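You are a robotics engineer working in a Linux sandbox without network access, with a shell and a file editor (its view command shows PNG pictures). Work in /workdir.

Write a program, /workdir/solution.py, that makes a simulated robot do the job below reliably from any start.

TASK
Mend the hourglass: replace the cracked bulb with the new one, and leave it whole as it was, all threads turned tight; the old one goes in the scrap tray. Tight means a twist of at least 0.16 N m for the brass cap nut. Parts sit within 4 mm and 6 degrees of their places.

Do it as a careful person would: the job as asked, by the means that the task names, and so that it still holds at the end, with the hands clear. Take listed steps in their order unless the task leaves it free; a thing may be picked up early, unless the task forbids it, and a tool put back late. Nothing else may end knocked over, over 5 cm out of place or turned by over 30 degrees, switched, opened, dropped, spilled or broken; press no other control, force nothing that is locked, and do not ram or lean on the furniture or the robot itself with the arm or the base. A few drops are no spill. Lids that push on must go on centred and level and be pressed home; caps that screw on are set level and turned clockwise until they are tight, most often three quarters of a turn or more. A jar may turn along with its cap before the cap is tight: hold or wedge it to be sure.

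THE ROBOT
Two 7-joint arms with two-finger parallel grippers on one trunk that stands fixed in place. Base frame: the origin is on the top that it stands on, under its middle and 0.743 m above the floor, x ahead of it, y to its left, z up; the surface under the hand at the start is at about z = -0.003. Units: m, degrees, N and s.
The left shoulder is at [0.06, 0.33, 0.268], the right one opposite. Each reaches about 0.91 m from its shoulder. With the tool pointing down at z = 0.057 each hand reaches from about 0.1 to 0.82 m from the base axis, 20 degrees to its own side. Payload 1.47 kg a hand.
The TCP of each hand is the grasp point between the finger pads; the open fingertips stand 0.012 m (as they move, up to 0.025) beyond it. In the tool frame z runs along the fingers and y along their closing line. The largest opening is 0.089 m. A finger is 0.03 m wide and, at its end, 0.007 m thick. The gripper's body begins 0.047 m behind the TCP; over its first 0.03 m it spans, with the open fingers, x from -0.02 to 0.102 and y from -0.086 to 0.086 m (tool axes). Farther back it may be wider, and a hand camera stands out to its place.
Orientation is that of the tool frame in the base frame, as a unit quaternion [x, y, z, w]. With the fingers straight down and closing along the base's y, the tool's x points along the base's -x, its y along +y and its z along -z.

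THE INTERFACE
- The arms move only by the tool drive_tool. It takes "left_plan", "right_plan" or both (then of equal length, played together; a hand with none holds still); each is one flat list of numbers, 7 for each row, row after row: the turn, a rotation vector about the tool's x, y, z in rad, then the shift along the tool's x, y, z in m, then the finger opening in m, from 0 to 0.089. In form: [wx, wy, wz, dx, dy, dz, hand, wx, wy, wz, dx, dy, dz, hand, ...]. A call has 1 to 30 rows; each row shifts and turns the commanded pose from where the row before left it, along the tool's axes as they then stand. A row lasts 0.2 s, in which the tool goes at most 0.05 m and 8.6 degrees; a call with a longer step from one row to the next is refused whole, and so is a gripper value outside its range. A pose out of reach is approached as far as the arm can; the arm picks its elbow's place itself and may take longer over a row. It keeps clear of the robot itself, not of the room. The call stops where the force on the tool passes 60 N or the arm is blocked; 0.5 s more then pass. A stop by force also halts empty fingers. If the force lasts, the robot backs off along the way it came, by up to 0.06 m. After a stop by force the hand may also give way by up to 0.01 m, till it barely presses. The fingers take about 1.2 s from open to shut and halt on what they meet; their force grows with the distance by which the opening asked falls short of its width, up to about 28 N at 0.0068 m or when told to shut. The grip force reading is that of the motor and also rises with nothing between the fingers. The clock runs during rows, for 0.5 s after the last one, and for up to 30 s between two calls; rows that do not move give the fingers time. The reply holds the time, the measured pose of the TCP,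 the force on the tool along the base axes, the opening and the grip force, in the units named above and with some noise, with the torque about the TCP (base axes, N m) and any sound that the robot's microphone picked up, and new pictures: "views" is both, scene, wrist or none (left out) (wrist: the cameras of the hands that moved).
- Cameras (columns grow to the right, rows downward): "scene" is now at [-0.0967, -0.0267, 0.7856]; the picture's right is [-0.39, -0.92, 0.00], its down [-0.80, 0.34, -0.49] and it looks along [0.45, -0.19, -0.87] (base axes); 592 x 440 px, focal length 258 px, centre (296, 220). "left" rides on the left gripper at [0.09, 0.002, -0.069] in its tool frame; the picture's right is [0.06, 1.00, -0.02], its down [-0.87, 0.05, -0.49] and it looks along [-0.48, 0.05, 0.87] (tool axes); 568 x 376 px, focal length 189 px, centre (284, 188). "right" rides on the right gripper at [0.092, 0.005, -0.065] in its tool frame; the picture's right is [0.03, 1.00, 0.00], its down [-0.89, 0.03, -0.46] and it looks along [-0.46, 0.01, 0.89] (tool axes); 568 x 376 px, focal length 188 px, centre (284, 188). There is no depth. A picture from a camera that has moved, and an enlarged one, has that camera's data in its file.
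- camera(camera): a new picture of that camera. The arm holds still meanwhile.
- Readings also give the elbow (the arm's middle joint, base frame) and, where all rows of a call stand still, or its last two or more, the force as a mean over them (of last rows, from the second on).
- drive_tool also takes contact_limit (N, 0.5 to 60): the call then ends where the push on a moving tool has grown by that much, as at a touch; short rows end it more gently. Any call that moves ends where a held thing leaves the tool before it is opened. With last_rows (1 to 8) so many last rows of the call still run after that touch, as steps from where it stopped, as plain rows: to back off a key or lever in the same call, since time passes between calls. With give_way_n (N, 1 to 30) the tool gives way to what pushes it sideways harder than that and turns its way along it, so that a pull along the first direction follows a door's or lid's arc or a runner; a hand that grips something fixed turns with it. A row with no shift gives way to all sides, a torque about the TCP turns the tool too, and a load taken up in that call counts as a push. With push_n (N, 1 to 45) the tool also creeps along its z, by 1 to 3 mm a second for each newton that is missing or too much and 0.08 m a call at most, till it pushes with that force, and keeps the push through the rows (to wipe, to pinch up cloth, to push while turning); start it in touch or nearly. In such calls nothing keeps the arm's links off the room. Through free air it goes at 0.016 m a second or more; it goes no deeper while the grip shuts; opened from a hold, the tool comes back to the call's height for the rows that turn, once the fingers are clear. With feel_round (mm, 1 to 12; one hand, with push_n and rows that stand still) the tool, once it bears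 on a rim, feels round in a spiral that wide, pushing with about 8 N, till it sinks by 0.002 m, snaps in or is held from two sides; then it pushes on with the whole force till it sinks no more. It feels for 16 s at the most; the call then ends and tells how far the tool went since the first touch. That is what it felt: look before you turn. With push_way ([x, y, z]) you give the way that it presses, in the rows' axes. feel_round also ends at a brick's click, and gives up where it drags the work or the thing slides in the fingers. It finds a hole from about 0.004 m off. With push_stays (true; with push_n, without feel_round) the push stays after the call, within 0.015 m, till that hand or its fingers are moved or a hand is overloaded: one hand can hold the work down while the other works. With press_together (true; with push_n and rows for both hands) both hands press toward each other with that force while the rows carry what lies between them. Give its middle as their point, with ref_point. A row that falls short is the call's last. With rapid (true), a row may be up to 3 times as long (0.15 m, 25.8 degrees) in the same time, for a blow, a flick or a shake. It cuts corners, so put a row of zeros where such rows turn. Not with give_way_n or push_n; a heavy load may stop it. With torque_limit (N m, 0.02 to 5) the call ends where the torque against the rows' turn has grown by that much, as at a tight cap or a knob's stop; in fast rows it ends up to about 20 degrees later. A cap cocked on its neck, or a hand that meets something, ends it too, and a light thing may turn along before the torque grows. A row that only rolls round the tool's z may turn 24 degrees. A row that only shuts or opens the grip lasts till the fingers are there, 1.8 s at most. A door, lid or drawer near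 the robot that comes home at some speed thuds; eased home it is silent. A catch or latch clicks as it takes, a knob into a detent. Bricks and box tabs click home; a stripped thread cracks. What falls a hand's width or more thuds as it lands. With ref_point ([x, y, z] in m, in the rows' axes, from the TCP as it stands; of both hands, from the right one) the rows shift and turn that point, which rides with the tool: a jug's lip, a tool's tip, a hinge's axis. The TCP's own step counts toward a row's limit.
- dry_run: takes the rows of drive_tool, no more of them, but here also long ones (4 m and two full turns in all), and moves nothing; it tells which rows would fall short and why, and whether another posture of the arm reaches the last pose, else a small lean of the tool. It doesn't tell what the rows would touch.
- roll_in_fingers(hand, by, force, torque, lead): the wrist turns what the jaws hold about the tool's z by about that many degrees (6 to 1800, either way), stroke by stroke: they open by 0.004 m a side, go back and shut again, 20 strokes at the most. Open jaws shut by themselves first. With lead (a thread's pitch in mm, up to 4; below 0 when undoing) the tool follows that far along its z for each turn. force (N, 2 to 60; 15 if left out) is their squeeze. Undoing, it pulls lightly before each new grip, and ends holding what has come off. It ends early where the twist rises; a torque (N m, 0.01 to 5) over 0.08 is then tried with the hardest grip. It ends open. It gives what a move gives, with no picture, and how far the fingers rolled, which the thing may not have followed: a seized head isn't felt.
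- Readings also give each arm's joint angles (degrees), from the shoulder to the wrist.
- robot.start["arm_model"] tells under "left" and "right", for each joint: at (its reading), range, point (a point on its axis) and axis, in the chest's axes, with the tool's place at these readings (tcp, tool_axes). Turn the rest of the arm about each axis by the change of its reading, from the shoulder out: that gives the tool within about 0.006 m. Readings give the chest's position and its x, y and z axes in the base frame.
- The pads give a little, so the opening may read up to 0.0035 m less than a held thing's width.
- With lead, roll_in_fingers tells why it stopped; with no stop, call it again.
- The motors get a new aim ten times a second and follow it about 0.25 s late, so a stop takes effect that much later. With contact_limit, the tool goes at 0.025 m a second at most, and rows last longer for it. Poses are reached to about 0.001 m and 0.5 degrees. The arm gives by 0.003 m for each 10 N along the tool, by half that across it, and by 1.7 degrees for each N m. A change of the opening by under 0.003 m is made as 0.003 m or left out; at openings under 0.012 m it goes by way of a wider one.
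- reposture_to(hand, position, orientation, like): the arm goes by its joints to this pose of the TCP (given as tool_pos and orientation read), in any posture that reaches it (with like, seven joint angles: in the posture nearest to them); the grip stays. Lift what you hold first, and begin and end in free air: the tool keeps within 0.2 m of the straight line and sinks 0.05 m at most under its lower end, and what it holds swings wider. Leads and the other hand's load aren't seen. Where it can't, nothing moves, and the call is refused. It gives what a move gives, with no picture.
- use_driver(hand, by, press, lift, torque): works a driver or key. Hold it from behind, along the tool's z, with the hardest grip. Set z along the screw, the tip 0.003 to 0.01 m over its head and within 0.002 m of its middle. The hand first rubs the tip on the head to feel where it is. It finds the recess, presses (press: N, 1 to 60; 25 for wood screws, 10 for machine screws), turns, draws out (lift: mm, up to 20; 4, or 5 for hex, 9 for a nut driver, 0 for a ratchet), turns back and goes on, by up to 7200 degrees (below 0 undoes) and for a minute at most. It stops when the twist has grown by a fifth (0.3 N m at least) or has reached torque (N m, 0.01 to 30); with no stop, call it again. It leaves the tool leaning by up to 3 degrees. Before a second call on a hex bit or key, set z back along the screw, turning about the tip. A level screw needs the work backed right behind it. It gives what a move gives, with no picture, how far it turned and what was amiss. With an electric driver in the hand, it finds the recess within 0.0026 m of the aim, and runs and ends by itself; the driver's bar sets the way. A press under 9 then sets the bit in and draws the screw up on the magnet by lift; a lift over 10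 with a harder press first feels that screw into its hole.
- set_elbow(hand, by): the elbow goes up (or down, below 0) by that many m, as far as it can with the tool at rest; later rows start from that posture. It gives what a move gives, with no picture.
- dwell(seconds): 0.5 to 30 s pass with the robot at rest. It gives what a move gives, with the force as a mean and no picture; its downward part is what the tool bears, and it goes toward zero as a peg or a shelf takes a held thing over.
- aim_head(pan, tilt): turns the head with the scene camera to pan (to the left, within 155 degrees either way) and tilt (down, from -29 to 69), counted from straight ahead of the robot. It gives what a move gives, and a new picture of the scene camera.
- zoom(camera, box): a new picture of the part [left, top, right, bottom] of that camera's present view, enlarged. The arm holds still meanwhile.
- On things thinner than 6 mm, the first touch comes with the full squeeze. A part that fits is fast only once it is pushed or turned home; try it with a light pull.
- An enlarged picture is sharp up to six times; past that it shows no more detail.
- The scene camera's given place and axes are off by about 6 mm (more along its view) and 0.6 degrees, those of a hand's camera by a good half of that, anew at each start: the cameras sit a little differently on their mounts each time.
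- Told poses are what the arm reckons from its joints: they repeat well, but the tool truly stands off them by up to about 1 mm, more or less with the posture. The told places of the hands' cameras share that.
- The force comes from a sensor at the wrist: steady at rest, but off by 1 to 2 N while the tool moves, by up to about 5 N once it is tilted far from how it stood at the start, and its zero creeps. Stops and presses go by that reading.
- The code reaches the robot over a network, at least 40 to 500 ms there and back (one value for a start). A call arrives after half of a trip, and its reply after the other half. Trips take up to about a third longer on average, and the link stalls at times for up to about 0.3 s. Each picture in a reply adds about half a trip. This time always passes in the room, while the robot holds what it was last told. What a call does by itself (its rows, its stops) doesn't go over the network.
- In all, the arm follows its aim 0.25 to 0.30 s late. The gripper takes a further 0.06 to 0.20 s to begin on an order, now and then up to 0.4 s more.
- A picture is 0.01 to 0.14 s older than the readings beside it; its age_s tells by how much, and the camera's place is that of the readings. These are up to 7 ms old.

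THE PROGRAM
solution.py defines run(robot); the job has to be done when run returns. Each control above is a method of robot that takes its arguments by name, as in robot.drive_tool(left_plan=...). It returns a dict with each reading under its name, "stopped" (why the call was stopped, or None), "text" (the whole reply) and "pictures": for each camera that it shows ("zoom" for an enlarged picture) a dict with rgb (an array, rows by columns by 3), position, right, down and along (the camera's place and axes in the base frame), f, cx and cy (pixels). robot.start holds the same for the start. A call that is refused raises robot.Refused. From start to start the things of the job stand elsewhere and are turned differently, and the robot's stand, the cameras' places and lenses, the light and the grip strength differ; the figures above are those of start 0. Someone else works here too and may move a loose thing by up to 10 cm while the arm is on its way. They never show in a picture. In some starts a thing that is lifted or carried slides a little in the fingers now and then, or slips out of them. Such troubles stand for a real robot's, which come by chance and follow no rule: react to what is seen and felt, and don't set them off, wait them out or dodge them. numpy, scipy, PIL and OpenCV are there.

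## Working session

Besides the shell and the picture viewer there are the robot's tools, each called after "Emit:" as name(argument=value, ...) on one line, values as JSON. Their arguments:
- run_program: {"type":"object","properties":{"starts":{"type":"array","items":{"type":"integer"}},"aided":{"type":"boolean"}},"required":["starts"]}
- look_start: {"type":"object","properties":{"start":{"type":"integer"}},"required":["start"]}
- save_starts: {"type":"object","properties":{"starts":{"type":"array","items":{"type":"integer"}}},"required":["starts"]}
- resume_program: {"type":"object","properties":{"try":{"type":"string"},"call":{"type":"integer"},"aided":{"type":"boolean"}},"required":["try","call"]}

Start 0 reads:
clock: 0.0
left_tool_pos: [0.3173, -0.0439, 0.4006]
left_orientation: [0.0, 1.0, 0.0, 0.0]
left_force: [0.1, 0.0, 0.0]
left_torque: [0.0, 0.02, 0.0]
left_width: 0.0888
left_grip_force: 0.0
left_joint angles: [54.5, -3.0, 1.0, 91.9, 0.0, 91.1, -124.6]
left_elbow: [0.0811, 0.299, 0.5632]
right_tool_pos: [0.3242, -0.4749, 0.394]
right_orientation: [-0.001, 1.0, 0.0, 0.0]
right_force: [0.0, 0.1, 0.0]
right_torque: [-0.02, 0.0, 0.0]
right_width: 0.0888
right_grip_force: 0.0
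right_joint angles: [-54.4, -34.3, 16.7, 118.7, 9.3, 94.4, 140.1]
right_elbow: [0.0002, -0.221, 0.5381]
chest position: [-0.0, 0.0, 0.2679]
chest axes: [[1.0, 0.0002, 0.0], [-0.0002, 1.0, 0.0], [0.0, 0.0, 1.0]]
head pan, tilt: [-22.9, 60.8]
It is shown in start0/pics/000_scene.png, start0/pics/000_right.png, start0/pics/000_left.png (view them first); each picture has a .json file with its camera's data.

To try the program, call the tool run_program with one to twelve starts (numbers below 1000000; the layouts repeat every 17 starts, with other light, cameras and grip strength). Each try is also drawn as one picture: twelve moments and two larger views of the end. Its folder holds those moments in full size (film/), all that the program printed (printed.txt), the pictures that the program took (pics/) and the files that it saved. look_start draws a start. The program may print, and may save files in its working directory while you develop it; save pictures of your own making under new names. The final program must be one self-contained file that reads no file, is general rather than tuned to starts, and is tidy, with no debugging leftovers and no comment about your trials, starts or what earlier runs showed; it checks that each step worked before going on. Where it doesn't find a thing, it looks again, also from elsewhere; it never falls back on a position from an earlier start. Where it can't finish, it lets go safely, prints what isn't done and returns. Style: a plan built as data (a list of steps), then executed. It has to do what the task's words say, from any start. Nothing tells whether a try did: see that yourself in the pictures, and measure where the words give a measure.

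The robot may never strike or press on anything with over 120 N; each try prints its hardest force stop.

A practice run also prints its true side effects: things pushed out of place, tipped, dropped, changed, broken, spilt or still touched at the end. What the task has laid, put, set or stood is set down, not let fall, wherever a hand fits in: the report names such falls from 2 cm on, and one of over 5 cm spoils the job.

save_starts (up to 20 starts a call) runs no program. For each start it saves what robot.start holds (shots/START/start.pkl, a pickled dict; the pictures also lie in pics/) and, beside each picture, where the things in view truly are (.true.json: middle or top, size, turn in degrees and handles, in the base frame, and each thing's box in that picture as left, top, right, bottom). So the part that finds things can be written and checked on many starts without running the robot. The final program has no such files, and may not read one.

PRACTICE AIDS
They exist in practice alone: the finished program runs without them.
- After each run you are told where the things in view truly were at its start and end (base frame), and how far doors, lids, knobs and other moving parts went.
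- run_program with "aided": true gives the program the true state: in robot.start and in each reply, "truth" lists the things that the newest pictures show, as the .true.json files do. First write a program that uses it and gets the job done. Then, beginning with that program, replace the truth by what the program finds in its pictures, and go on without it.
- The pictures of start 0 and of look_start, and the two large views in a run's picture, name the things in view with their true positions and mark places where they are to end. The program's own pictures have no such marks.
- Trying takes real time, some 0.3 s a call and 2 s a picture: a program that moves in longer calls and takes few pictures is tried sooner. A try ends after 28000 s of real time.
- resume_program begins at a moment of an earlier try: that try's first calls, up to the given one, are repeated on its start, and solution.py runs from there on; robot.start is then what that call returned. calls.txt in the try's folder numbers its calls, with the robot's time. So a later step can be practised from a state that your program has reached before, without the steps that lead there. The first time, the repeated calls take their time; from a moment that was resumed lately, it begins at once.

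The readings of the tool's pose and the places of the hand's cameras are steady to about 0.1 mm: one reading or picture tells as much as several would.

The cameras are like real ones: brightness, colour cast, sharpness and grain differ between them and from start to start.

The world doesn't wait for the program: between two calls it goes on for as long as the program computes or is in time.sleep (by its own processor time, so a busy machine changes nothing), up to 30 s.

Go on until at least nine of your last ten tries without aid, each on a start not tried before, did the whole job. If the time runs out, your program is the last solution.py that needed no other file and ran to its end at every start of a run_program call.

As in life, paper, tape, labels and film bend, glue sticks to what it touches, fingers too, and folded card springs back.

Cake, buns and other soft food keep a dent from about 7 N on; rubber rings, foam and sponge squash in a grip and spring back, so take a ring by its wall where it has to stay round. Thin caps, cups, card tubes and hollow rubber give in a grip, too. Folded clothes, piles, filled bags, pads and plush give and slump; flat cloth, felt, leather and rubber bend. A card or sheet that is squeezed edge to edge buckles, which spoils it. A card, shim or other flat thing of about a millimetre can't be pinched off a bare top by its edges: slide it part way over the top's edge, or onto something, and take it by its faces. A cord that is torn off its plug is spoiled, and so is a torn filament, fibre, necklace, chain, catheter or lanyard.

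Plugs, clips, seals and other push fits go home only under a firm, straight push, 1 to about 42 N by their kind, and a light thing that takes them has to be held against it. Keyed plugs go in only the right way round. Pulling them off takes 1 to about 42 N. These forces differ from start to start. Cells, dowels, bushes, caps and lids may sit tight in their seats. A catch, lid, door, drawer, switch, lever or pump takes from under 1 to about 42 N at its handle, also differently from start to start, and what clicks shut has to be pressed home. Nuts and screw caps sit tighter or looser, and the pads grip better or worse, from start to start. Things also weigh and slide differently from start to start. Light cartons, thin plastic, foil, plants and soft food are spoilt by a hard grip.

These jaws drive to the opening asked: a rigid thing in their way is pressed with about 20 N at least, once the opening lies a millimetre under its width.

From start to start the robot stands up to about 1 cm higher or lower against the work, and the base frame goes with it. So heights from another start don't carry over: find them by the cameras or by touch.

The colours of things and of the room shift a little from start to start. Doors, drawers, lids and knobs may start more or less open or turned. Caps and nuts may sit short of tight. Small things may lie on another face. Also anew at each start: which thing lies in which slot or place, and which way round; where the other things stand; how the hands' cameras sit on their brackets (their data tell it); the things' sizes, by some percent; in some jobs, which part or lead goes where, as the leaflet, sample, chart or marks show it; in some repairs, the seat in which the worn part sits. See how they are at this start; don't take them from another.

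```bash
cd /workdir; ls -laR . | head -50; cat start0/pics/*.json
```

```text
.:
total 16
drwxr-xr-x  4 agent agent 4096 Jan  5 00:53 .
drwxr-xr-x 22 root  root  4096 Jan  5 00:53 ..
drwxr-xr-x  2 agent agent 4096 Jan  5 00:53 pics
drwxr-xr-x  3 agent agent 4096 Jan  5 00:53 start0

./pics:
total 8
drwxr-xr-x 2 agent agent 4096 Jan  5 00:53 .
drwxr-xr-x 4 agent agent 4096 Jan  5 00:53 ..

./start0:
total 12
drwxr-xr-x 3 agent agent 4096 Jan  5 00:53 .
drwxr-xr-x 4 agent agent 4096 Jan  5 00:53 ..
drwxr-xr-x 2 agent agent 4096 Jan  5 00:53 pics

./start0/pics:
total 1028
drwxr-xr-x 2 agent agent   4096 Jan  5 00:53 .
drwxr-xr-x 3 agent agent   4096 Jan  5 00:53 ..
-rw-r--r-- 1 agent agent    199 Jan  1  1970 000_left.json
-rw-r--r-- 1 agent agent 335582 Jan  1  1970 000_left.png
-rw-r--r-- 1 agent agent    200 Jan  1  1970 000_right.json
-rw-r--r-- 1 agent agent 306309 Jan  1  1970 000_right.png
-rw-r--r-- 1 agent agent    199 Jan  1  1970 000_scene.json
-rw-r--r-- 1 agent agent 388379 Jan  1  1970 000_scene.png
{"position": [0.2269, -0.0414, 0.4703], "right": [-0.0643, 0.9977, 0.0196], "down": [0.8729, 0.0468, 0.4857], "along": [0.4837, 0.0484, -0.8739], "f": 189.1, "cx": 284.0, "cy": 188.0, "age_s": 0.044}{"position": [0.2326, -0.4703, 0.4587], "right": [-0.0299, 0.9996, -0.0016], "down": [0.8899, 0.0273, 0.4555], "along": [0.4553, 0.0122, -0.8903], "f": 188.5, "cx": 284.0, "cy": 188.0, "age_s": 0.033}{"position": [-0.0967, -0.0267, 0.7856], "right": [-0.3884, -0.9215, 0.0], "down": [-0.8041, 0.3389, -0.4884], "along": [0.45, -0.1897, -0.8726], "f": 258.2, "cx": 296.0, "cy": 220.0, "age_s": 0.037}
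```

View /workdir/start0/pics/000_scene.png

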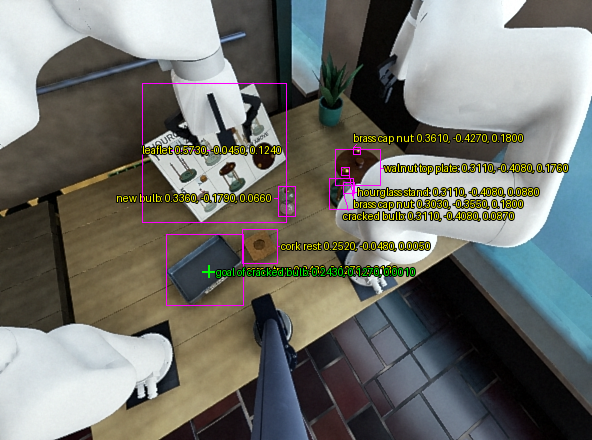

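View /workdir/start0/pics/000_right.png

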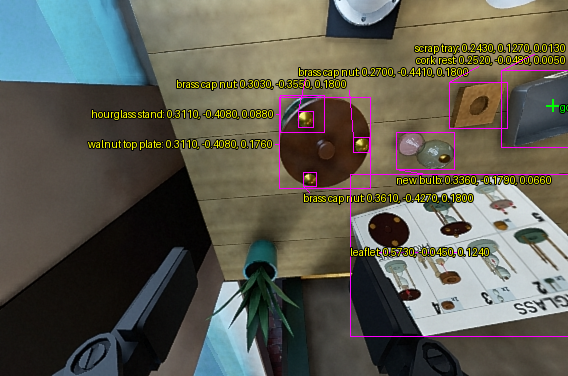

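View /workdir/start0/pics/000_left.png

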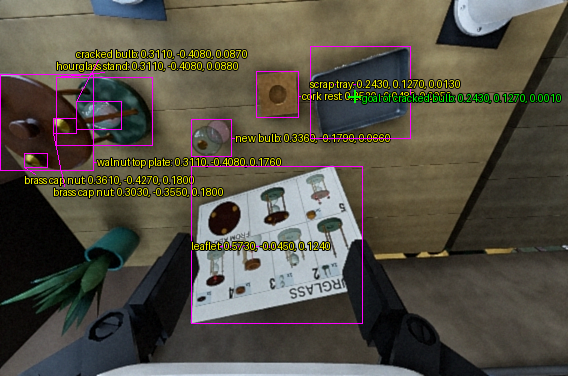

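Emit:
save_starts(starts=[0,1,2,3,4,5,6,7,8,9,10,11,12,13,14,15,16])

```text
shots/0: start.pkl, pics/000_scene.true.json, pics/000_right.true.json, pics/000_left.true.json
shots/1: start.pkl, pics/000_scene.true.json, pics/000_right.true.json, pics/000_left.true.json
shots/2: start.pkl, pics/000_scene.true.json, pics/000_right.true.json, pics/000_left.true.json
shots/3: start.pkl, pics/000_scene.true.json, pics/000_right.true.json, pics/000_left.true.json
shots/4: start.pkl, 
shots/5: start.pkl, pics/000_scene.true.json, pics/000_right.true.json, pics/000_left.true.json
shots/6: start.pkl, pics/000_scene.true.json, pics/000_right.true.json, pics/000_left.true.json
shots/7: start.pkl, pics/000_scene.true.json, pics/000_right.true.json, pics/000_left.true.json
shots/8: start.pkl, pics/000_scene.true.json, pics/000_right.true.json, pics/000_left.true.json
shots/9: start.pkl, pics/000_scene.true.json, pics/000_right.true.json, pics/000_left.true.json
shots/10: start.pkl, pics/000_scene.true.json, pics/000_right.true.json, pics/000_left.true.json
shots/11: start.pkl, pics/000_scene.true.json, pics/000_right.true.json, pics/000_left.true.json
shots/12: start.pkl, pics/000_scene.true.json, pics/000_right.true.json, pics/000_left.true.json
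shots/13: start.pkl, pics/000_scene.true.json, pics/000_right.true.json, pics/000_left.true.json
shots/14: start.pkl, pics/000_scene.true.json, pics/000_right.true.json, pics/000_left.true.json
shots/15: start.pkl, pics/000_scene.true.json, pics/000_right.true.json, pics/000_left.true.json
shots/16: start.pkl, pics/000_scene.true.json, pics/000_right.true.json, pics/000_left.true.json
```

```bash
cd /workdir; ls -R shots/0 shots/4; cat shots/0/pics/000_scene.true.json; echo; python3 -c "
import pickle
d=pickle.load(open('shots/0/start.pkl','rb'))
for k,v in d.items():
    if k!='pictures': print(k,v)
print({k:{a:(b if a!='rgb' else b.shape) for a,b in v.items()} for k,v in d['pictures'].items()})
"; nproc; free -g; python3 -V; pip list 2>/dev/null
```

```text
shots/0:
pics
start.pkl

shots/0/pics:
000_left.json
000_left.png
000_left.true.json
000_right.json
000_right.png
000_right.true.json
000_scene.json
000_scene.png
000_scene.true.json

shots/4:
pics
start.pkl

shots/4/pics:
000_left.json
000_left.png
000_right.json
000_right.png
000_scene.json
000_scene.png
{"time_s": 0.0, "things": [{"name": "hourglass stand", "centre": [0.311, -0.408, 0.088], "size": [0.139, 0.139, 0.181], "yaw": -111.0, "tilt": 0, "foot_top_z": [-0.003, 0.178], "box": [329, 178, 353, 209]}, {"name": "new bulb", "centre": [0.336, -0.179, 0.066], "size": [0.053, 0.051, 0.138], "yaw": 14.0, "tilt": 0, "foot_top_z": [-0.003, 0.136], "box": [278, 186, 295, 216]}, {"name": "walnut top plate", "centre": [0.311, -0.408, 0.176], "size": [0.139, 0.139, 0.033], "yaw": -111.0, "tilt": 0, "foot_top_z": [0.16, 0.192], "box": [335, 149, 380, 185]}, {"name": "brass cap nut", "centre": [0.361, -0.427, 0.18], "size": [0.02, 0.02, 0.017], "yaw": -111.0, "tilt": 0, "foot_top_z": [0.172, 0.189], "box": [353, 147, 360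, 154]}, {"name": "brass cap nut", "centre": [0.303, -0.355, 0.18], "size": [0.02, 0.02, 0.017], "yaw": -111.0, "tilt": 0, "foot_top_z": [0.172, 0.189], "box": [341, 167, 349, 175]}, {"name": "brass cap nut", "centre": [0.27, -0.441, 0.18], "size": [0.02, 0.02, 0.017], "yaw": -111.0, "tilt": 0, "foot_top_z": [0.172, 0.189]}, {"name": "cracked bulb", "centre": [0.311, -0.408, 0.087], "size": [0.053, 0.051, 0.138], "yaw": -111.0, "tilt": 0, "foot_top_z": [0.017, 0.156], "box": [343, 182, 354, 193]}, {"name": "scrap", "top": [0.243, 0.127, 0.001], "size": [0.186, 0.123], "yaw": -71.0}, {"name": "cork rest", "centre": [0.252, -0.048, 0.005], "size": [0.082, 0.082, 0.016], "yaw": -81.0, "tilt": 0, "foot_top_z": [-0.003, 0.013], "box": [242, 229, 277, 263]}, {"name": "leaflet", "centre": [0.573, -0.045, 0.124], "size": [0.401, 0.184, 0.254], "yaw": -68.0, "tilt": 0, "foot_top_z": [-0.003, 0.251], "box": [142, 83, 286, 222]}, {"name": "scrap tray", "centre": [0.243, 0.127, 0.013], "size": [0.192, 0.13, 0.033], "yaw": -71.0, "tilt": 0, "foot_top_z": [-0.003, 0.03], "box": [166, 234, 243, 305]}]}
stopped None
text clock: 0.0
left_tool_pos: [0.3173, -0.0439, 0.4006]
left_orientation: [0.0, 1.0, 0.0, 0.0]
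left_force: [0.1, 0.0, 0.0]
left_torque: [0.0, 0.02, 0.0]
left_width: 0.0888
left_grip_force: 0.0
left_joint angles: [54.5, -3.0, 1.0, 91.9, 0.0, 91.1, -124.6]
left_elbow: [0.0811, 0.299, 0.5632]
right_tool_pos: [0.3242, -0.4749, 0.394]
right_orientation: [-0.001, 1.0, 0.0, 0.0]
right_force: [0.0, 0.1, 0.0]
right_torque: [-0.02, 0.0, 0.0]
right_width: 0.0888
right_grip_force: 0.0
right_joint angles: [-54.4, -34.3, 16.7, 118.7, 9.3, 94.4, 140.1]
right_elbow: [0.0002, -0.221, 0.5381]
chest position: [-0.0, 0.0, 0.2679]
chest axes: [[1.0, 0.0002, 0.0], [-0.0002, 1.0, 0.0], [0.0, 0.0, 1.0]]
head pan, tilt: [-22.9, 60.8]
clock 0.0
left_tool_pos [0.3173, -0.0439, 0.4006]
left_orientation [0.0, 1.0, 0.0, 0.0]
left_force [0.1, 0.0, 0.0]
left_torque [0.0, 0.02, 0.0]
left_width 0.0888
left_grip_force 0.0
left_joint angles [54.5, -3.0, 1.0, 91.9, 0.0, 91.1, -124.6]
left_elbow [0.0811, 0.299, 0.5632]
right_tool_pos [0.3242, -0.4749, 0.394]
right_orientation [-0.001, 1.0, 0.0, 0.0]
right_force [0.0, 0.1, 0.0]
right_torque [-0.02, 0.0, 0.0]
right_width 0.0888
right_grip_force 0.0
right_joint angles [-54.4, -34.3, 16.7, 118.7, 9.3, 94.4, 140.1]
right_elbow [0.0002, -0.221, 0.5381]
chest position [-0.0, 0.0, 0.2679]
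chest axes [[1.0, 0.0002, 0.0], [-0.0002, 1.0, 0.0], [0.0, 0.0, 1.0]]
head pan, tilt [-22.9, 60.8]
arm_model {'left': {'at': [54.48, -2.99, 0.98, 91.88, 0.03, 91.14, -124.56], 'range': [[-175.0, 175.0], [-116.0, 118.0], [-175.0, 175.0], [-3.0, 181.0], [-175.0, 175.0], [-95.0, 178.0], [-175.0, 175.0]], 'point': [[0.06, 0.33, 0.0], [0.06, 0.33, 0.0], [0.0511, 0.3425, 0.2926], [0.0808, 0.2993, 0.2954], [0.2741, 0.0184, 0.3795], [0.2741, 0.0184, 0.3795], [0.3172, -0.0441, 0.2825]], 'axis': [[0.0, 0.0, -1.0], [0.8139, 0.581, 0.0], [0.0303, -0.0425, -0.9986], [0.8237, 0.5671, 0.0009], [-0.5669, 0.8235, -0.0194], [0.8237, 0.5671, 0.0004], [0.0, -0.0007, 1.0]], 'slides': [False, False, False, False, False, False, False], 'tcp': [0.3172, -0.044, 0.1327], 'tool_axes': [[-1.0, 0.0002, 0.0], [0.0002, 1.0, 0.0007], [0.0, 0.0007, -1.0]]}, 'right': {'at': [-54.44, -34.33, 16.65, 118.75, 9.28, 94.4, 140.11], 'range': [[-175.0, 175.0], [-116.0, 118.0], [-175.0, 175.0], [-3.0, 181.0], [-175.0, 175.0], [-95.0, 178.0], [-175.0, 175.0]], 'point': [[0.06, -0.33, 0.0], [0.06, -0.33, 0.0], [-0.0361, -0.1956, 0.242], [0.0003, -0.2206, 0.2704], [0.266, -0.426, 0.3728], [0.266, -0.426, 0.3728], [0.3243, -0.4747, 0.2758]], 'axis': [[0.0, 0.0, 1.0], [0.8135, 0.5815, 0.0], [-0.328, 0.4588, 0.8258], [0.6418, 0.7497, -0.1616], [0.7655, -0.6388, 0.0766], [0.6407, 0.7678, -0.0008], [-0.0006, -0.0005, -1.0]], 'slides': [False, False, False, False, False, False, False], 'tcp': [0.3242, -0.4748, 0.126], 'tool_axes': [[-1.0, -0.0008, 0.0006], [-0.0008, 1.0, -0.0005], [-0.0006, -0.0005, -1.0]]}}
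{'scene': {'position': array([-0.0967, -0.0267,  0.7856]), 'right': array([-0.3884, -0.9215,  0.    ]), 'down': array([-0.8041,  0.3389, -0.4884]), 'along': array([ 0.45  , -0.1897, -0.8726]), 'f': 258.2, 'cx': 296.0, 'cy': 220.0, 'age_s': 0.037, 'rgb': (440, 592, 3)}, 'right': {'position': array([ 0.2326, -0.4703,  0.4587]), 'right': array([-0.0299,  0.9996, -0.0016]), 'down': array([0.8899, 0.0273, 0.4555]), 'along': array([ 0.4553,  0.0122, -0.8903]), 'f': 188.5, 'cx': 284.0, 'cy': 188.0, 'age_s': 0.033, 'rgb': (376, 568, 3)}, 'left': {'position': array([ 0.2269, -0.0414,  0.4703]), 'right': array([-0.0643,  0.9977,  0.0196]), 'down': array([0.8729, 0.0468, 0.4857]), 'along': array([ 0.4837,  0.0484, -0.8739]), 'f': 189.1, 'cx': 284.0, 'cy': 188.0, 'age_s': 0.044, 'rgb': (376, 568, 3)}}
2
               total        used        free      shared  buff/cache   available
Mem:               3           0           3           0           0           3
Swap:              0           0           0
Python 3.13.15
```

```bash
cd /workdir; python3 -c "
import json,glob,pickle
import numpy,scipy,cv2,PIL;print(numpy.__version__,scipy.__version__,cv2.__version__,PIL.__version__)
for s in range(17):
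    d=pickle.load(open(f'shots/{s}/start.pkl','rb'))
    print('==',s,d['left_tool_pos'],d['right_tool_pos'],d['head pan, tilt'],d['chest position'], d['left_joint angles'], d['right_joint angles'])
    seen={}
    for f in glob.glob(f'shots/{s}/pics/*.true.json'):
        for t in json.load(open(f))['things']:
            seen[(t['name'],str(t.get('centre',t.get('top'))))]=t
    for k,t in sorted(seen.items()):
        print('  ',k,t['size'],t['yaw'],t.get('tilt'),t.get('foot_top_z'))
"; python3 -c "import matplotlib" ; python3 -c "import torch"; python3 -c "import sklearn"; which gcc
```

```text
2.3.5 1.16.1 4.12.0 12.3.0
== 0 [0.3173, -0.0439, 0.4006] [0.3242, -0.4749, 0.394] [-22.9, 60.8] [-0.0, 0.0, 0.2679] [54.5, -3.0, 1.0, 91.9, 0.0, 91.1, -124.6] [-54.4, -34.3, 16.7, 118.7, 9.3, 94.4, 140.1]
   ('brass cap nut', '[0.27, -0.441, 0.18]') [0.02, 0.02, 0.017] -111.0 0 [0.172, 0.189]
   ('brass cap nut', '[0.303, -0.355, 0.18]') [0.02, 0.02, 0.017] -111.0 0 [0.172, 0.189]
   ('brass cap nut', '[0.361, -0.427, 0.18]') [0.02, 0.02, 0.017] -111.0 0 [0.172, 0.189]
   ('cork rest', '[0.252, -0.048, 0.005]') [0.082, 0.082, 0.016] -81.0 0 [-0.003, 0.013]
   ('cracked bulb', '[0.311, -0.408, 0.087]') [0.053, 0.051, 0.138] -111.0 0 [0.017, 0.156]
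   ('hourglass stand', '[0.311, -0.408, 0.088]') [0.139, 0.139, 0.181] -111.0 0 [-0.003, 0.178]
   ('leaflet', '[0.573, -0.045, 0.124]') [0.401, 0.184, 0.254] -68.0 0 [-0.003, 0.251]
   ('new bulb', '[0.336, -0.179, 0.066]') [0.053, 0.051, 0.138] 14.0 0 [-0.003, 0.136]
   ('scrap', '[0.243, 0.127, 0.001]') [0.186, 0.123] -71.0 None None
   ('scrap tray', '[0.243, 0.127, 0.013]') [0.192, 0.13, 0.033] -71.0 0 [-0.003, 0.03]
   ('walnut top plate', '[0.311, -0.408, 0.176]') [0.139, 0.139, 0.033] -111.0 0 [0.16, 0.192]
== 1 [0.3162, -0.0512, 0.4154] [0.3036, -0.406, 0.4103] [-5.5, 62.5] [0.0001, -0.0001, 0.2681] [54.4, -1.2, 1.7, 87.3, 0.0, 93.8, -123.9] [-54.0, -43.9, 19.6, 120.0, 13.7, 101.9, 143.3]
   ('brass cap nut', '[0.191, -0.214, 0.162]') [0.019, 0.019, 0.015] -133.0 0 [0.154, 0.17]
   ('brass cap nut', '[0.248, -0.153, 0.162]') [0.019, 0.019, 0.015] -133.0 0 [0.154, 0.17]
   ('brass cap nut', '[0.272, -0.233, 0.162]') [0.019, 0.019, 0.015] -133.0 0 [0.154, 0.17]
   ('cork rest', '[0.308, -0.03, 0.003]') [0.074, 0.074, 0.015] -81.0 0 [-0.005, 0.01]
   ('cracked bulb', '[0.237, -0.2, 0.077]') [0.048, 0.046, 0.126] -133.0 0 [0.014, 0.14]
   ('hourglass stand', '[0.237, -0.2, 0.078]') [0.126, 0.126, 0.165] -133.0 0 [-0.005, 0.16]
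   ('leaflet', '[0.566, -0.065, 0.12]') [0.396, 0.182, 0.25] -106.0 0 [-0.005, 0.246]
   ('new bulb', '[0.378, -0.035, 0.058]') [0.048, 0.046, 0.126] -2.0 0 [-0.005, 0.121]
   ('scrap', '[0.288, 0.203, -0.001]') [0.18, 0.116] -109.0 None None
   ('walnut top plate', '[0.237, -0.2, 0.158]') [0.126, 0.126, 0.03] -133.0 0 [0.143, 0.173]
== 2 [0.3892, 0.0423, 0.3192] [0.3352, -0.2028, 0.3708] [8.0, 62.5] [0.0002, 0.0001, 0.268] [39.8, -8.2, 1.2, 110.9, 0.2, 77.3, -139.1] [60.4, -37.4, -23.2, 123.0, -13.9, 92.0, -139.1]
   ('brass cap nut', '[0.289, -0.155, 0.18]') [0.021, 0.021, 0.017] -99.0 0 [0.172, 0.189]
   ('brass cap nut', '[0.303, -0.062, 0.18]') [0.021, 0.021, 0.017] -99.0 0 [0.172, 0.189]
   ('brass cap nut', '[0.376, -0.121, 0.18]') [0.021, 0.021, 0.017] -99.0 0 [0.172, 0.189]
   ('cork rest', '[0.333, 0.101, 0.002]') [0.083, 0.083, 0.017] -52.0 180 [-0.006, 0.01]
   ('cracked bulb', '[0.323, -0.112, 0.085]') [0.054, 0.051, 0.141] -99.0 0 [0.014, 0.155]
   ('hourglass stand', '[0.323, -0.112, 0.086]') [0.141, 0.141, 0.184] -99.0 0 [-0.006, 0.178]
   ('leaflet', '[0.605, 0.085, 0.122]') [0.407, 0.187, 0.257] -106.0 0 [-0.006, 0.251]
   ('new bulb', '[0.167, 0.083, 0.064]') [0.054, 0.051, 0.141] -36.0 0 [-0.006, 0.135]
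   ('scrap', '[0.303, 0.28, -0.003]') [0.182, 0.113] -91.0 None None
   ('scrap tray', '[0.303, 0.28, 0.009]') [0.188, 0.119, 0.031] -91.0 0 [-0.006, 0.024]
   ('walnut top plate', '[0.323, -0.112, 0.176]') [0.141, 0.141, 0.033] -99.0 0 [0.159, 0.192]
== 3 [0.3751, 0.1121, 0.445] [0.3972, -0.296, 0.3682] [12.8, 59.6] [0.0, -0.0001, 0.2679] [57.2, -14.9, -17.9, 95.6, -4.6, 98.7, -140.9] [79.9, -47.5, -44.8, 116.6, -31.8, 99.6, -139.8]
   ('aloe plant', '[0.628, -0.289, 0.141]') [0.216, 0.158, 0.248] -91.0 0 [-0.007, 0.288]
   ('brass cap nut', '[0.286, -0.093, 0.187]') [0.022, 0.022, 0.018] -64.0 0 [0.178, 0.196]
   ('brass cap nut', '[0.328, -0.181, 0.187]') [0.022, 0.022, 0.018] -64.0 0 [0.178, 0.196]
   ('brass cap nut', '[0.383, -0.1, 0.187]') [0.022, 0.022, 0.018] -64.0 0 [0.178, 0.196]
   ('cracked bulb', '[0.332, -0.125, 0.088]') [0.056, 0.053, 0.146] -64.0 0 [0.015, 0.161]
   ('hourglass stand', '[0.332, -0.125, 0.089]') [0.147, 0.147, 0.191] -64.0 0 [-0.007, 0.184]
   ('leaflet', '[0.578, 0.214, 0.117]') [0.391, 0.179, 0.247] -94.0 0 [-0.007, 0.24]
   ('new bulb', '[0.234, 0.064, 0.066]') [0.056, 0.053, 0.146] -127.0 0 [-0.007, 0.139]
   ('scrap', '[0.269, 0.446, -0.003]') [0.183, 0.113] -91.0 None None
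   ('walnut top plate', '[0.332, -0.125, 0.182]') [0.147, 0.147, 0.035] -64.0 0 [0.165, 0.2]
== 4 [0.325, 0.2178, 0.405] [0.3801, -0.0958, 0.4307] [18.0, 60.7] [0.0001, -0.0, 0.268] [47.2, -35.8, -14.9, 118.0, -8.8, 97.0, -146.2] [44.9, -12.7, -7.1, 96.8, -1.7, 95.8, -142.2]
== 5 [0.3914, -0.0128, 0.4308] [0.3263, -0.507, 0.4107] [1.1, 61.2] [-0.0, -0.0, 0.2679] [33.5, 3.8, 13.3, 78.9, -0.9, 97.4, -133.3] [-57.6, -29.6, 16.1, 112.9, 7.9, 95.6, 137.2]
   ('brass cap nut', '[0.199, -0.245, 0.174]') [0.02, 0.02, 0.017] -92.0 0 [0.166, 0.183]
   ('brass cap nut', '[0.202, -0.155, 0.174]') [0.02, 0.02, 0.017] -92.0 0 [0.166, 0.183]
   ('brass cap nut', '[0.279, -0.202, 0.174]') [0.02, 0.02, 0.017] -92.0 0 [0.166, 0.183]
   ('cork rest', '[0.319, 0.092, 0.001]') [0.081, 0.081, 0.016] -102.0 0 [-0.007, 0.009]
   ('cracked bulb', '[0.227, -0.201, 0.082]') [0.052, 0.05, 0.137] -92.0 0 [0.013, 0.15]
   ('hourglass stand', '[0.227, -0.201, 0.083]') [0.137, 0.137, 0.179] -92.0 0 [-0.007, 0.172]
   ('leaflet', '[0.6, 0.013, 0.125]') [0.417, 0.191, 0.264] -93.0 0 [-0.007, 0.257]
   ('new bulb', '[0.264, -0.041, 0.062]') [0.052, 0.05, 0.137] -114.0 0 [-0.007, 0.13]
   ('scrap', '[0.314, 0.29, -0.003]') [0.167, 0.109] -109.0 None None
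   ('walnut top plate', '[0.227, -0.201, 0.17]') [0.137, 0.137, 0.032] -92.0 0 [0.154, 0.186]
== 6 [0.397, 0.5344, 0.3659] [0.384, 0.0766, 0.3543] [31.8, 64.9] [0.0001, -0.0, 0.268] [-60.7, -17.7, 24.2, 110.6, 7.2, 85.7, 142.0] [47.6, 8.8, 4.3, 85.5, -0.7, 85.7, -128.1]
   ('brass cap nut', '[0.12, 0.141, 0.173]') [0.02, 0.02, 0.017] -69.0 0 [0.165, 0.181]
   ('brass cap nut', '[0.154, 0.056, 0.173]') [0.02, 0.02, 0.017] -69.0 0 [0.165, 0.181]
   ('brass cap nut', '[0.211, 0.127, 0.173]') [0.02, 0.02, 0.017] -69.0 0 [0.165, 0.181]
   ('cork rest', '[0.313, 0.204, -0.001]') [0.081, 0.081, 0.016] -88.0 0 [-0.009, 0.007]
   ('hourglass stand', '[0.162, 0.108, 0.081]') [0.138, 0.138, 0.18] -69.0 0 [-0.009, 0.171]
   ('leaflet', '[0.482, 0.275, 0.119]') [0.407, 0.186, 0.257] -93.0 0 [-0.009, 0.248]
   ('new bulb', '[0.328, 0.286, 0.06]') [0.053, 0.05, 0.137] 122.0 0 [-0.009, 0.129]
   ('scrap', '[0.28, 0.475, -0.005]') [0.167, 0.112] -90.0 None None
   ('scrap tray', '[0.28, 0.475, 0.007]') [0.173, 0.118, 0.032] -90.0 0 [-0.009, 0.023]
   ('walnut top plate', '[0.162, 0.108, 0.169]') [0.138, 0.138, 0.032] -69.0 0 [0.153, 0.185]
== 7 [0.3471, 0.3057, 0.3696] [0.3886, -0.0517, 0.3401] [27.3, 61.1] [0.0001, 0.0, 0.2678] [66.0, -50.0, -34.6, 123.5, -26.1, 99.9, -142.7] [3.2, -11.5, 33.2, 108.6, 6.3, 81.1, -145.2]
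   ('aloe plant', '[0.602, -0.261, 0.14]') [0.216, 0.158, 0.248] -91.0 0 [-0.007, 0.288]
   ('brass cap nut', '[0.247, 0.078, 0.177]') [0.02, 0.02, 0.017] -69.0 0 [0.168, 0.185]
   ('brass cap nut', '[0.28, -0.008, 0.177]') [0.02, 0.02, 0.017] -69.0 0 [0.168, 0.185]
   ('brass cap nut', '[0.338, 0.063, 0.177]') [0.02, 0.02, 0.017] -69.0 0 [0.168, 0.185]
   ('cork rest', '[0.247, 0.248, 0.001]') [0.082, 0.082, 0.016] 89.0 180 [-0.007, 0.009]
   ('cracked bulb', '[0.288, 0.044, 0.083]') [0.053, 0.051, 0.139] -69.0 0 [0.013, 0.152]
   ('hourglass stand', '[0.288, 0.044, 0.083]') [0.139, 0.139, 0.182] -69.0 0 [-0.007, 0.174]
   ('leaflet', '[0.535, 0.27, 0.121]') [0.407, 0.187, 0.257] -86.0 0 [-0.007, 0.25]
   ('new bulb', '[0.358, 0.288, 0.062]') [0.053, 0.051, 0.139] 169.0 0 [-0.007, 0.132]
   ('scrap', '[0.238, 0.472, -0.003]') [0.171, 0.106] -85.0 None None
   ('scrap tray', '[0.238, 0.472, 0.008]') [0.177, 0.111, 0.032] -85.0 0 [-0.007, 0.024]
   ('walnut top plate', '[0.288, 0.044, 0.172]') [0.139, 0.139, 0.033] -69.0 0 [0.156, 0.189]
== 8 [0.3302, 0.2106, 0.3822] [0.3727, -0.1194, 0.4288] [23.1, 65.9] [0.0, -0.0, 0.2679] [63.6, -39.3, -24.8, 121.5, -15.5, 95.0, -137.4] [54.0, -17.1, -15.6, 100.4, -4.6, 96.1, -141.5]
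   ('brass cap nut', '[0.113, -0.063, 0.165]') [0.019, 0.019, 0.016] -125.0 0 [0.157, 0.173]
   ('brass cap nut', '[0.163, 0.009, 0.165]') [0.019, 0.019, 0.016] -125.0 0 [0.157, 0.173]
   ('brass cap nut', '[0.201, -0.07, 0.165]') [0.019, 0.019, 0.016] -125.0 0 [0.157, 0.173]
   ('cork rest', '[0.235, 0.285, -0.002]') [0.078, 0.078, 0.016] -62.0 0 [-0.01, 0.006]
   ('cracked bulb', '[0.159, -0.041, 0.076]') [0.051, 0.048, 0.132] -125.0 0 [0.01, 0.141]
   ('hourglass stand', '[0.159, -0.041, 0.077]') [0.132, 0.132, 0.172] -125.0 0 [-0.01, 0.163]
   ('leaflet', '[0.543, 0.359, 0.13]') [0.442, 0.203, 0.279] -90.0 0 [-0.01, 0.27]
   ('new bulb', '[0.103, 0.127, 0.056]') [0.051, 0.048, 0.132] -158.0 0 [-0.01, 0.122]
   ('scrap', '[0.237, 0.463, -0.005]') [0.171, 0.106] -82.0 None None
   ('walnut top plate', '[0.159, -0.041, 0.161]') [0.132, 0.132, 0.031] -125.0 0 [0.145, 0.176]
== 9 [0.3176, -0.0437, 0.4085] [0.4219, -0.4522, 0.3486] [-7.6, 63.9] [0.0002, -0.0002, 0.2679] [54.3, -2.6, 1.1, 90.2, 0.0, 92.5, -124.6] [-56.4, -22.2, 30.3, 115.7, 11.1, 83.9, 150.8]
   ('aloe plant', '[0.649, -0.503, 0.139]') [0.216, 0.158, 0.248] -89.0 0 [-0.008, 0.287]
   ('brass cap nut', '[0.161, -0.197, 0.162]') [0.019, 0.019, 0.016] -87.0 0 [0.155, 0.17]
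   ('brass cap nut', '[0.166, -0.283, 0.162]') [0.019, 0.019, 0.016] -87.0 0 [0.155, 0.17]
   ('brass cap nut', '[0.238, -0.236, 0.162]') [0.019, 0.019, 0.016] -87.0 0 [0.155, 0.17]
   ('cork rest', '[0.319, -0.025, -0.001]') [0.076, 0.076, 0.015] -134.0 180 [-0.008, 0.007]
   ('cracked bulb', '[0.188, -0.239, 0.075]') [0.049, 0.047, 0.129] -87.0 0 [0.011, 0.14]
   ('hourglass stand', '[0.188, -0.239, 0.076]') [0.129, 0.129, 0.169] -87.0 0 [-0.008, 0.16]
   ('new bulb', '[0.323, -0.168, 0.056]') [0.049, 0.047, 0.129] -95.0 0 [-0.008, 0.121]
   ('scrap', '[0.264, 0.217, -0.004]') [0.161, 0.112] -99.0 None None
   ('walnut top plate', '[0.188, -0.239, 0.158]') [0.129, 0.129, 0.03] -87.0 0 [0.143, 0.174]
== 10 [0.3792, 0.0997, 0.4406] [0.3358, -0.202, 0.3594] [5.5, 58.9] [0.0001, 0.0, 0.268] [44.2, -12.3, -6.9, 94.6, -1.5, 97.9, -142.4] [61.2, -37.9, -24.1, 125.0, -14.6, 90.4, -138.4]
   ('brass cap nut', '[0.276, -0.107, 0.187]') [0.021, 0.021, 0.018] -66.0 0 [0.178, 0.196]
   ('brass cap nut', '[0.315, -0.194, 0.187]') [0.021, 0.021, 0.018] -66.0 0 [0.178, 0.196]
   ('brass cap nut', '[0.371, -0.117, 0.187]') [0.021, 0.021, 0.018] -66.0 0 [0.178, 0.196]
   ('cork rest', '[0.31, 0.176, 0.004]') [0.085, 0.085, 0.017] -116.0 0 [-0.004, 0.013]
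   ('cracked bulb', '[0.321, -0.139, 0.089]') [0.055, 0.053, 0.144] -66.0 0 [0.017, 0.161]
   ('hourglass stand', '[0.321, -0.139, 0.09]') [0.145, 0.145, 0.189] -66.0 0 [-0.004, 0.184]
   ('leaflet', '[0.519, 0.193, 0.133]') [0.435, 0.2, 0.275] -90.0 0 [-0.004, 0.271]
   ('new bulb', '[0.258, 0.085, 0.068]') [0.055, 0.053, 0.144] 100.0 0 [-0.004, 0.14]
   ('scrap', '[0.297, 0.377, 0.0]') [0.182, 0.111] -80.0 None None
   ('walnut top plate', '[0.321, -0.139, 0.182]') [0.145, 0.145, 0.034] -66.0 0 [0.165, 0.199]
== 11 [0.3591, 0.1563, 0.3769] [0.3636, -0.1445, 0.3985] [11.0, 57.7] [-0.0, -0.0, 0.268] [55.8, -26.5, -18.9, 116.2, -8.3, 89.2, -141.1] [62.3, -24.5, -22.8, 110.4, -9.2, 92.3, -139.0]
   ('brass cap nut', '[0.324, -0.009, 0.183]') [0.021, 0.021, 0.017] -79.0 0 [0.174, 0.191]
   ('brass cap nut', '[0.342, -0.1, 0.183]') [0.021, 0.021, 0.017] -79.0 0 [0.174, 0.191]
   ('brass cap nut', '[0.412, -0.039, 0.183]') [0.021, 0.021, 0.017] -79.0 0 [0.174, 0.191]
   ('cork rest', '[0.301, 0.167, 0.006]') [0.082, 0.082, 0.016] -92.0 180 [-0.002, 0.015]
   ('cracked bulb', '[0.359, -0.049, 0.088]') [0.054, 0.051, 0.139] -79.0 0 [0.019, 0.158]
   ('hourglass stand', '[0.359, -0.049, 0.089]') [0.14, 0.14, 0.182] -79.0 0 [-0.002, 0.18]
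   ('leaflet', '[0.559, 0.285, 0.125]') [0.402, 0.184, 0.254] -88.0 0 [-0.002, 0.252]
   ('new bulb', '[0.4, 0.176, 0.068]') [0.054, 0.051, 0.139] 154.0 0 [-0.002, 0.138]
   ('scrap', '[0.301, 0.346, 0.002]') [0.183, 0.112] -75.0 None None
   ('scrap tray', '[0.301, 0.346, 0.014]') [0.19, 0.118, 0.031] -75.0 0 [-0.002, 0.029]
   ('walnut top plate', '[0.359, -0.049, 0.178]') [0.14, 0.14, 0.033] -79.0 0 [0.162, 0.195]
== 12 [0.3566, 0.1609, 0.4361] [0.3619, -0.1492, 0.3707] [20.1, 64.8] [-0.0001, 0.0, 0.2681] [65.6, -25.7, -24.7, 104.2, -10.6, 99.2, -138.8] [60.9, -26.3, -22.4, 116.4, -9.7, 88.2, -139.1]
   ('brass cap nut', '[0.159, -0.063, 0.175]') [0.02, 0.02, 0.017] -139.0 0 [0.167, 0.183]
   ('brass cap nut', '[0.227, -0.004, 0.175]') [0.02, 0.02, 0.017] -139.0 0 [0.167, 0.183]
   ('brass cap nut', '[0.244, -0.093, 0.175]') [0.02, 0.02, 0.017] -139.0 0 [0.167, 0.183]
   ('cork rest', '[0.298, 0.18, 0.003]') [0.08, 0.08, 0.016] -90.0 0 [-0.005, 0.011]
   ('cracked bulb', '[0.21, -0.053, 0.083]') [0.052, 0.05, 0.136] -139.0 0 [0.015, 0.151]
   ('hourglass stand', '[0.21, -0.053, 0.084]') [0.136, 0.136, 0.178] -139.0 0 [-0.005, 0.173]
   ('new bulb', '[0.395, 0.128, 0.063]') [0.052, 0.05, 0.136] -61.0 0 [-0.005, 0.131]
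   ('scrap', '[0.292, 0.404, -0.001]') [0.17, 0.106] -84.0 None None
   ('walnut top plate', '[0.21, -0.053, 0.171]') [0.136, 0.136, 0.032] -139.0 0 [0.155, 0.187]
== 13 [0.4626, -0.0028, 0.336] [0.3041, -0.2464, 0.4403] [10.3, 61.7] [-0.0001, 0.0, 0.2681] [28.1, 9.0, 12.8, 88.5, -1.9, 82.7, -139.1] [66.4, -43.6, -23.8, 112.8, -16.9, 107.5, -136.6]
   ('brass cap nut', '[0.23, -0.149, 0.173]') [0.02, 0.02, 0.017] -146.0 0 [0.164, 0.181]
   ('brass cap nut', '[0.305, -0.098, 0.173]') [0.02, 0.02, 0.017] -146.0 0 [0.164, 0.181]
   ('brass cap nut', '[0.311, -0.188, 0.173]') [0.02, 0.02, 0.017] -146.0 0 [0.164, 0.181]
   ('cork rest', '[0.323, 0.012, 0.001]') [0.08, 0.08, 0.016] -117.0 0 [-0.007, 0.009]
   ('cracked bulb', '[0.282, -0.145, 0.081]') [0.052, 0.05, 0.136] -146.0 0 [0.013, 0.149]
   ('hourglass stand', '[0.282, -0.145, 0.082]') [0.136, 0.136, 0.178] -146.0 0 [-0.007, 0.17]
   ('leaflet', '[0.572, 0.002, 0.124]') [0.414, 0.19, 0.262] -82.0 0 [-0.007, 0.255]
   ('new bulb', '[0.115, -0.048, 0.061]') [0.052, 0.05, 0.136] 4.0 0 [-0.007, 0.129]
   ('scrap', '[0.267, 0.211, -0.003]') [0.184, 0.114] -108.0 None None
   ('scrap tray', '[0.267, 0.211, 0.008]') [0.19, 0.12, 0.03] -108.0 0 [-0.007, 0.023]
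   ('walnut top plate', '[0.282, -0.145, 0.168]') [0.136, 0.136, 0.032] -146.0 0 [0.152, 0.184]
== 14 [0.4525, 0.4807, 0.3519] [0.3918, 0.016, 0.4035] [35.8, 59.5] [0.0001, -0.0001, 0.268] [-82.5, -19.8, 51.1, 108.0, 15.4, 84.8, 145.5] [42.2, 2.3, 4.2, 85.4, -0.2, 92.3, -133.7]
   ('brass cap nut', '[0.273, 0.189, 0.165]') [0.019, 0.019, 0.016] -58.0 0 [0.157, 0.173]
   ('brass cap nut', '[0.318, 0.117, 0.165]') [0.019, 0.019, 0.016] -58.0 0 [0.157, 0.173]
   ('brass cap nut', '[0.358, 0.192, 0.165]') [0.019, 0.019, 0.016] -58.0 0 [0.157, 0.173]
   ('cracked bulb', '[0.316, 0.166, 0.078]') [0.049, 0.047, 0.128] -58.0 0 [0.014, 0.142]
   ('hourglass stand', '[0.316, 0.166, 0.079]') [0.129, 0.129, 0.168] -58.0 0 [-0.005, 0.163]
   ('leaflet', '[0.581, 0.314, 0.123]') [0.406, 0.186, 0.257] -78.0 0 [-0.005, 0.252]
   ('new bulb', '[0.336, 0.278, 0.059]') [0.049, 0.047, 0.128] -79.0 0 [-0.005, 0.123]
   ('scrap tray', '[0.204, 0.521, 0.011]') [0.18, 0.119, 0.031] -100.0 0 [-0.005, 0.026]
   ('walnut top plate', '[0.316, 0.166, 0.161]') [0.129, 0.129, 0.03] -58.0 0 [0.146, 0.176]
== 15 [0.3366, 0.1996, 0.3529] [0.3855, -0.0734, 0.3893] [24.7, 65.6] [-0.0002, -0.0, 0.2679] [51.7, -35.6, -18.2, 126.2, -10.5, 88.0, -143.0] [38.0, -11.3, 0.3, 102.5, 0.0, 88.7, -141.7]
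   ('brass cap nut', '[0.176, 0.015, 0.186]') [0.021, 0.021, 0.018] -77.0 0 [0.178, 0.195]
   ('brass cap nut', '[0.197, -0.079, 0.186]') [0.021, 0.021, 0.018] -77.0 0 [0.178, 0.195]
   ('brass cap nut', '[0.267, -0.014, 0.186]') [0.021, 0.021, 0.018] -77.0 0 [0.178, 0.195]
   ('cork rest', '[0.238, 0.256, 0.004]') [0.085, 0.085, 0.017] -75.0 0 [-0.005, 0.012]
   ('cracked bulb', '[0.213, -0.026, 0.089]') [0.055, 0.053, 0.144] -77.0 0 [0.016, 0.161]
   ('hourglass stand', '[0.213, -0.026, 0.09]') [0.145, 0.145, 0.189] -77.0 0 [-0.005, 0.184]
   ('leaflet', '[0.528, 0.279, 0.129]') [0.424, 0.195, 0.268] -95.0 0 [-0.005, 0.263]
   ('new bulb', '[0.145, 0.095, 0.067]') [0.055, 0.053, 0.144] -67.0 0 [-0.005, 0.139]
   ('scrap', '[0.249, 0.442, -0.001]') [0.172, 0.115] -88.0 None None
   ('scrap tray', '[0.249, 0.442, 0.012]') [0.178, 0.121, 0.034] -88.0 0 [-0.005, 0.029]
   ('walnut top plate', '[0.213, -0.026, 0.182]') [0.145, 0.145, 0.034] -77.0 0 [0.165, 0.199]
== 16 [0.3183, -0.037, 0.4129] [0.3469, -0.3932, 0.3628] [-12.2, 60.9] [-0.0002, -0.0001, 0.268] [44.1, -3.3, 10.3, 90.1, 0.6, 93.3, -125.6] [-51.9, -40.6, 25.3, 125.3, 16.0, 92.5, 148.4]
   ('aloe plant', '[0.578, -0.556, 0.139]') [0.216, 0.158, 0.248] -96.0 0 [-0.009, 0.286]
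   ('brass cap nut', '[0.193, -0.301, 0.162]') [0.019, 0.019, 0.016] -119.0 0 [0.154, 0.17]
   ('brass cap nut', '[0.235, -0.226, 0.162]') [0.019, 0.019, 0.016] -119.0 0 [0.154, 0.17]
   ('brass cap nut', '[0.279, -0.3, 0.162]') [0.019, 0.019, 0.016] -119.0 0 [0.154, 0.17]
   ('cork rest', '[0.264, 0.001, -0.001]') [0.076, 0.076, 0.015] -107.0 0 [-0.009, 0.006]
   ('cracked bulb', '[0.235, -0.276, 0.075]') [0.05, 0.047, 0.129] -119.0 0 [0.01, 0.139]
   ('hourglass stand', '[0.235, -0.276, 0.076]') [0.13, 0.13, 0.169] -119.0 0 [-0.009, 0.16]
   ('leaflet', '[0.527, 0.125, 0.118]') [0.401, 0.184, 0.253] -101.0 0 [-0.009, 0.244]
   ('new bulb', '[0.41, -0.196, 0.056]') [0.05, 0.047, 0.129] 150.0 0 [-0.009, 0.12]
   ('scrap', '[0.293, 0.162, -0.005]') [0.179, 0.119] -108.0 None None
   ('walnut top plate', '[0.235, -0.276, 0.158]') [0.13, 0.13, 0.031] -119.0 0 [0.143, 0.174]Traceback (most recent call last):
  File "<string>", line 1, in <module>
    import matplotlib
ModuleNotFoundError: No module named 'matplotlib'
Traceback (most recent call last):
  File "<string>", line 1, in <module>
    import torch
ModuleNotFoundError: No module named 'torch'
Traceback (most recent call last):
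  File "<string>", line 1, in <module>
    import sklearn
ModuleNotFoundError: No module named 'sklearn'
which: no gcc in (/usr/local/sbin:/usr/local/bin:/usr/sbin:/usr/bin:/sbin:/bin)
```

```bash
cd /workdir; mkdir -p v; python3 -c "
from PIL import Image
for name,rng in (('a',range(0,9)),('b',range(9,17))):
    W=Image.new('RGB',(592*3,440*3))
    for i,s in enumerate(rng):
        W.paste(Image.open(f'shots/{s}/pics/000_scene.png'),((i%3)*592,(i//3)*440))
    W.save(f'v/scenes_{name}.png')
"
```

```text
(no output)
```

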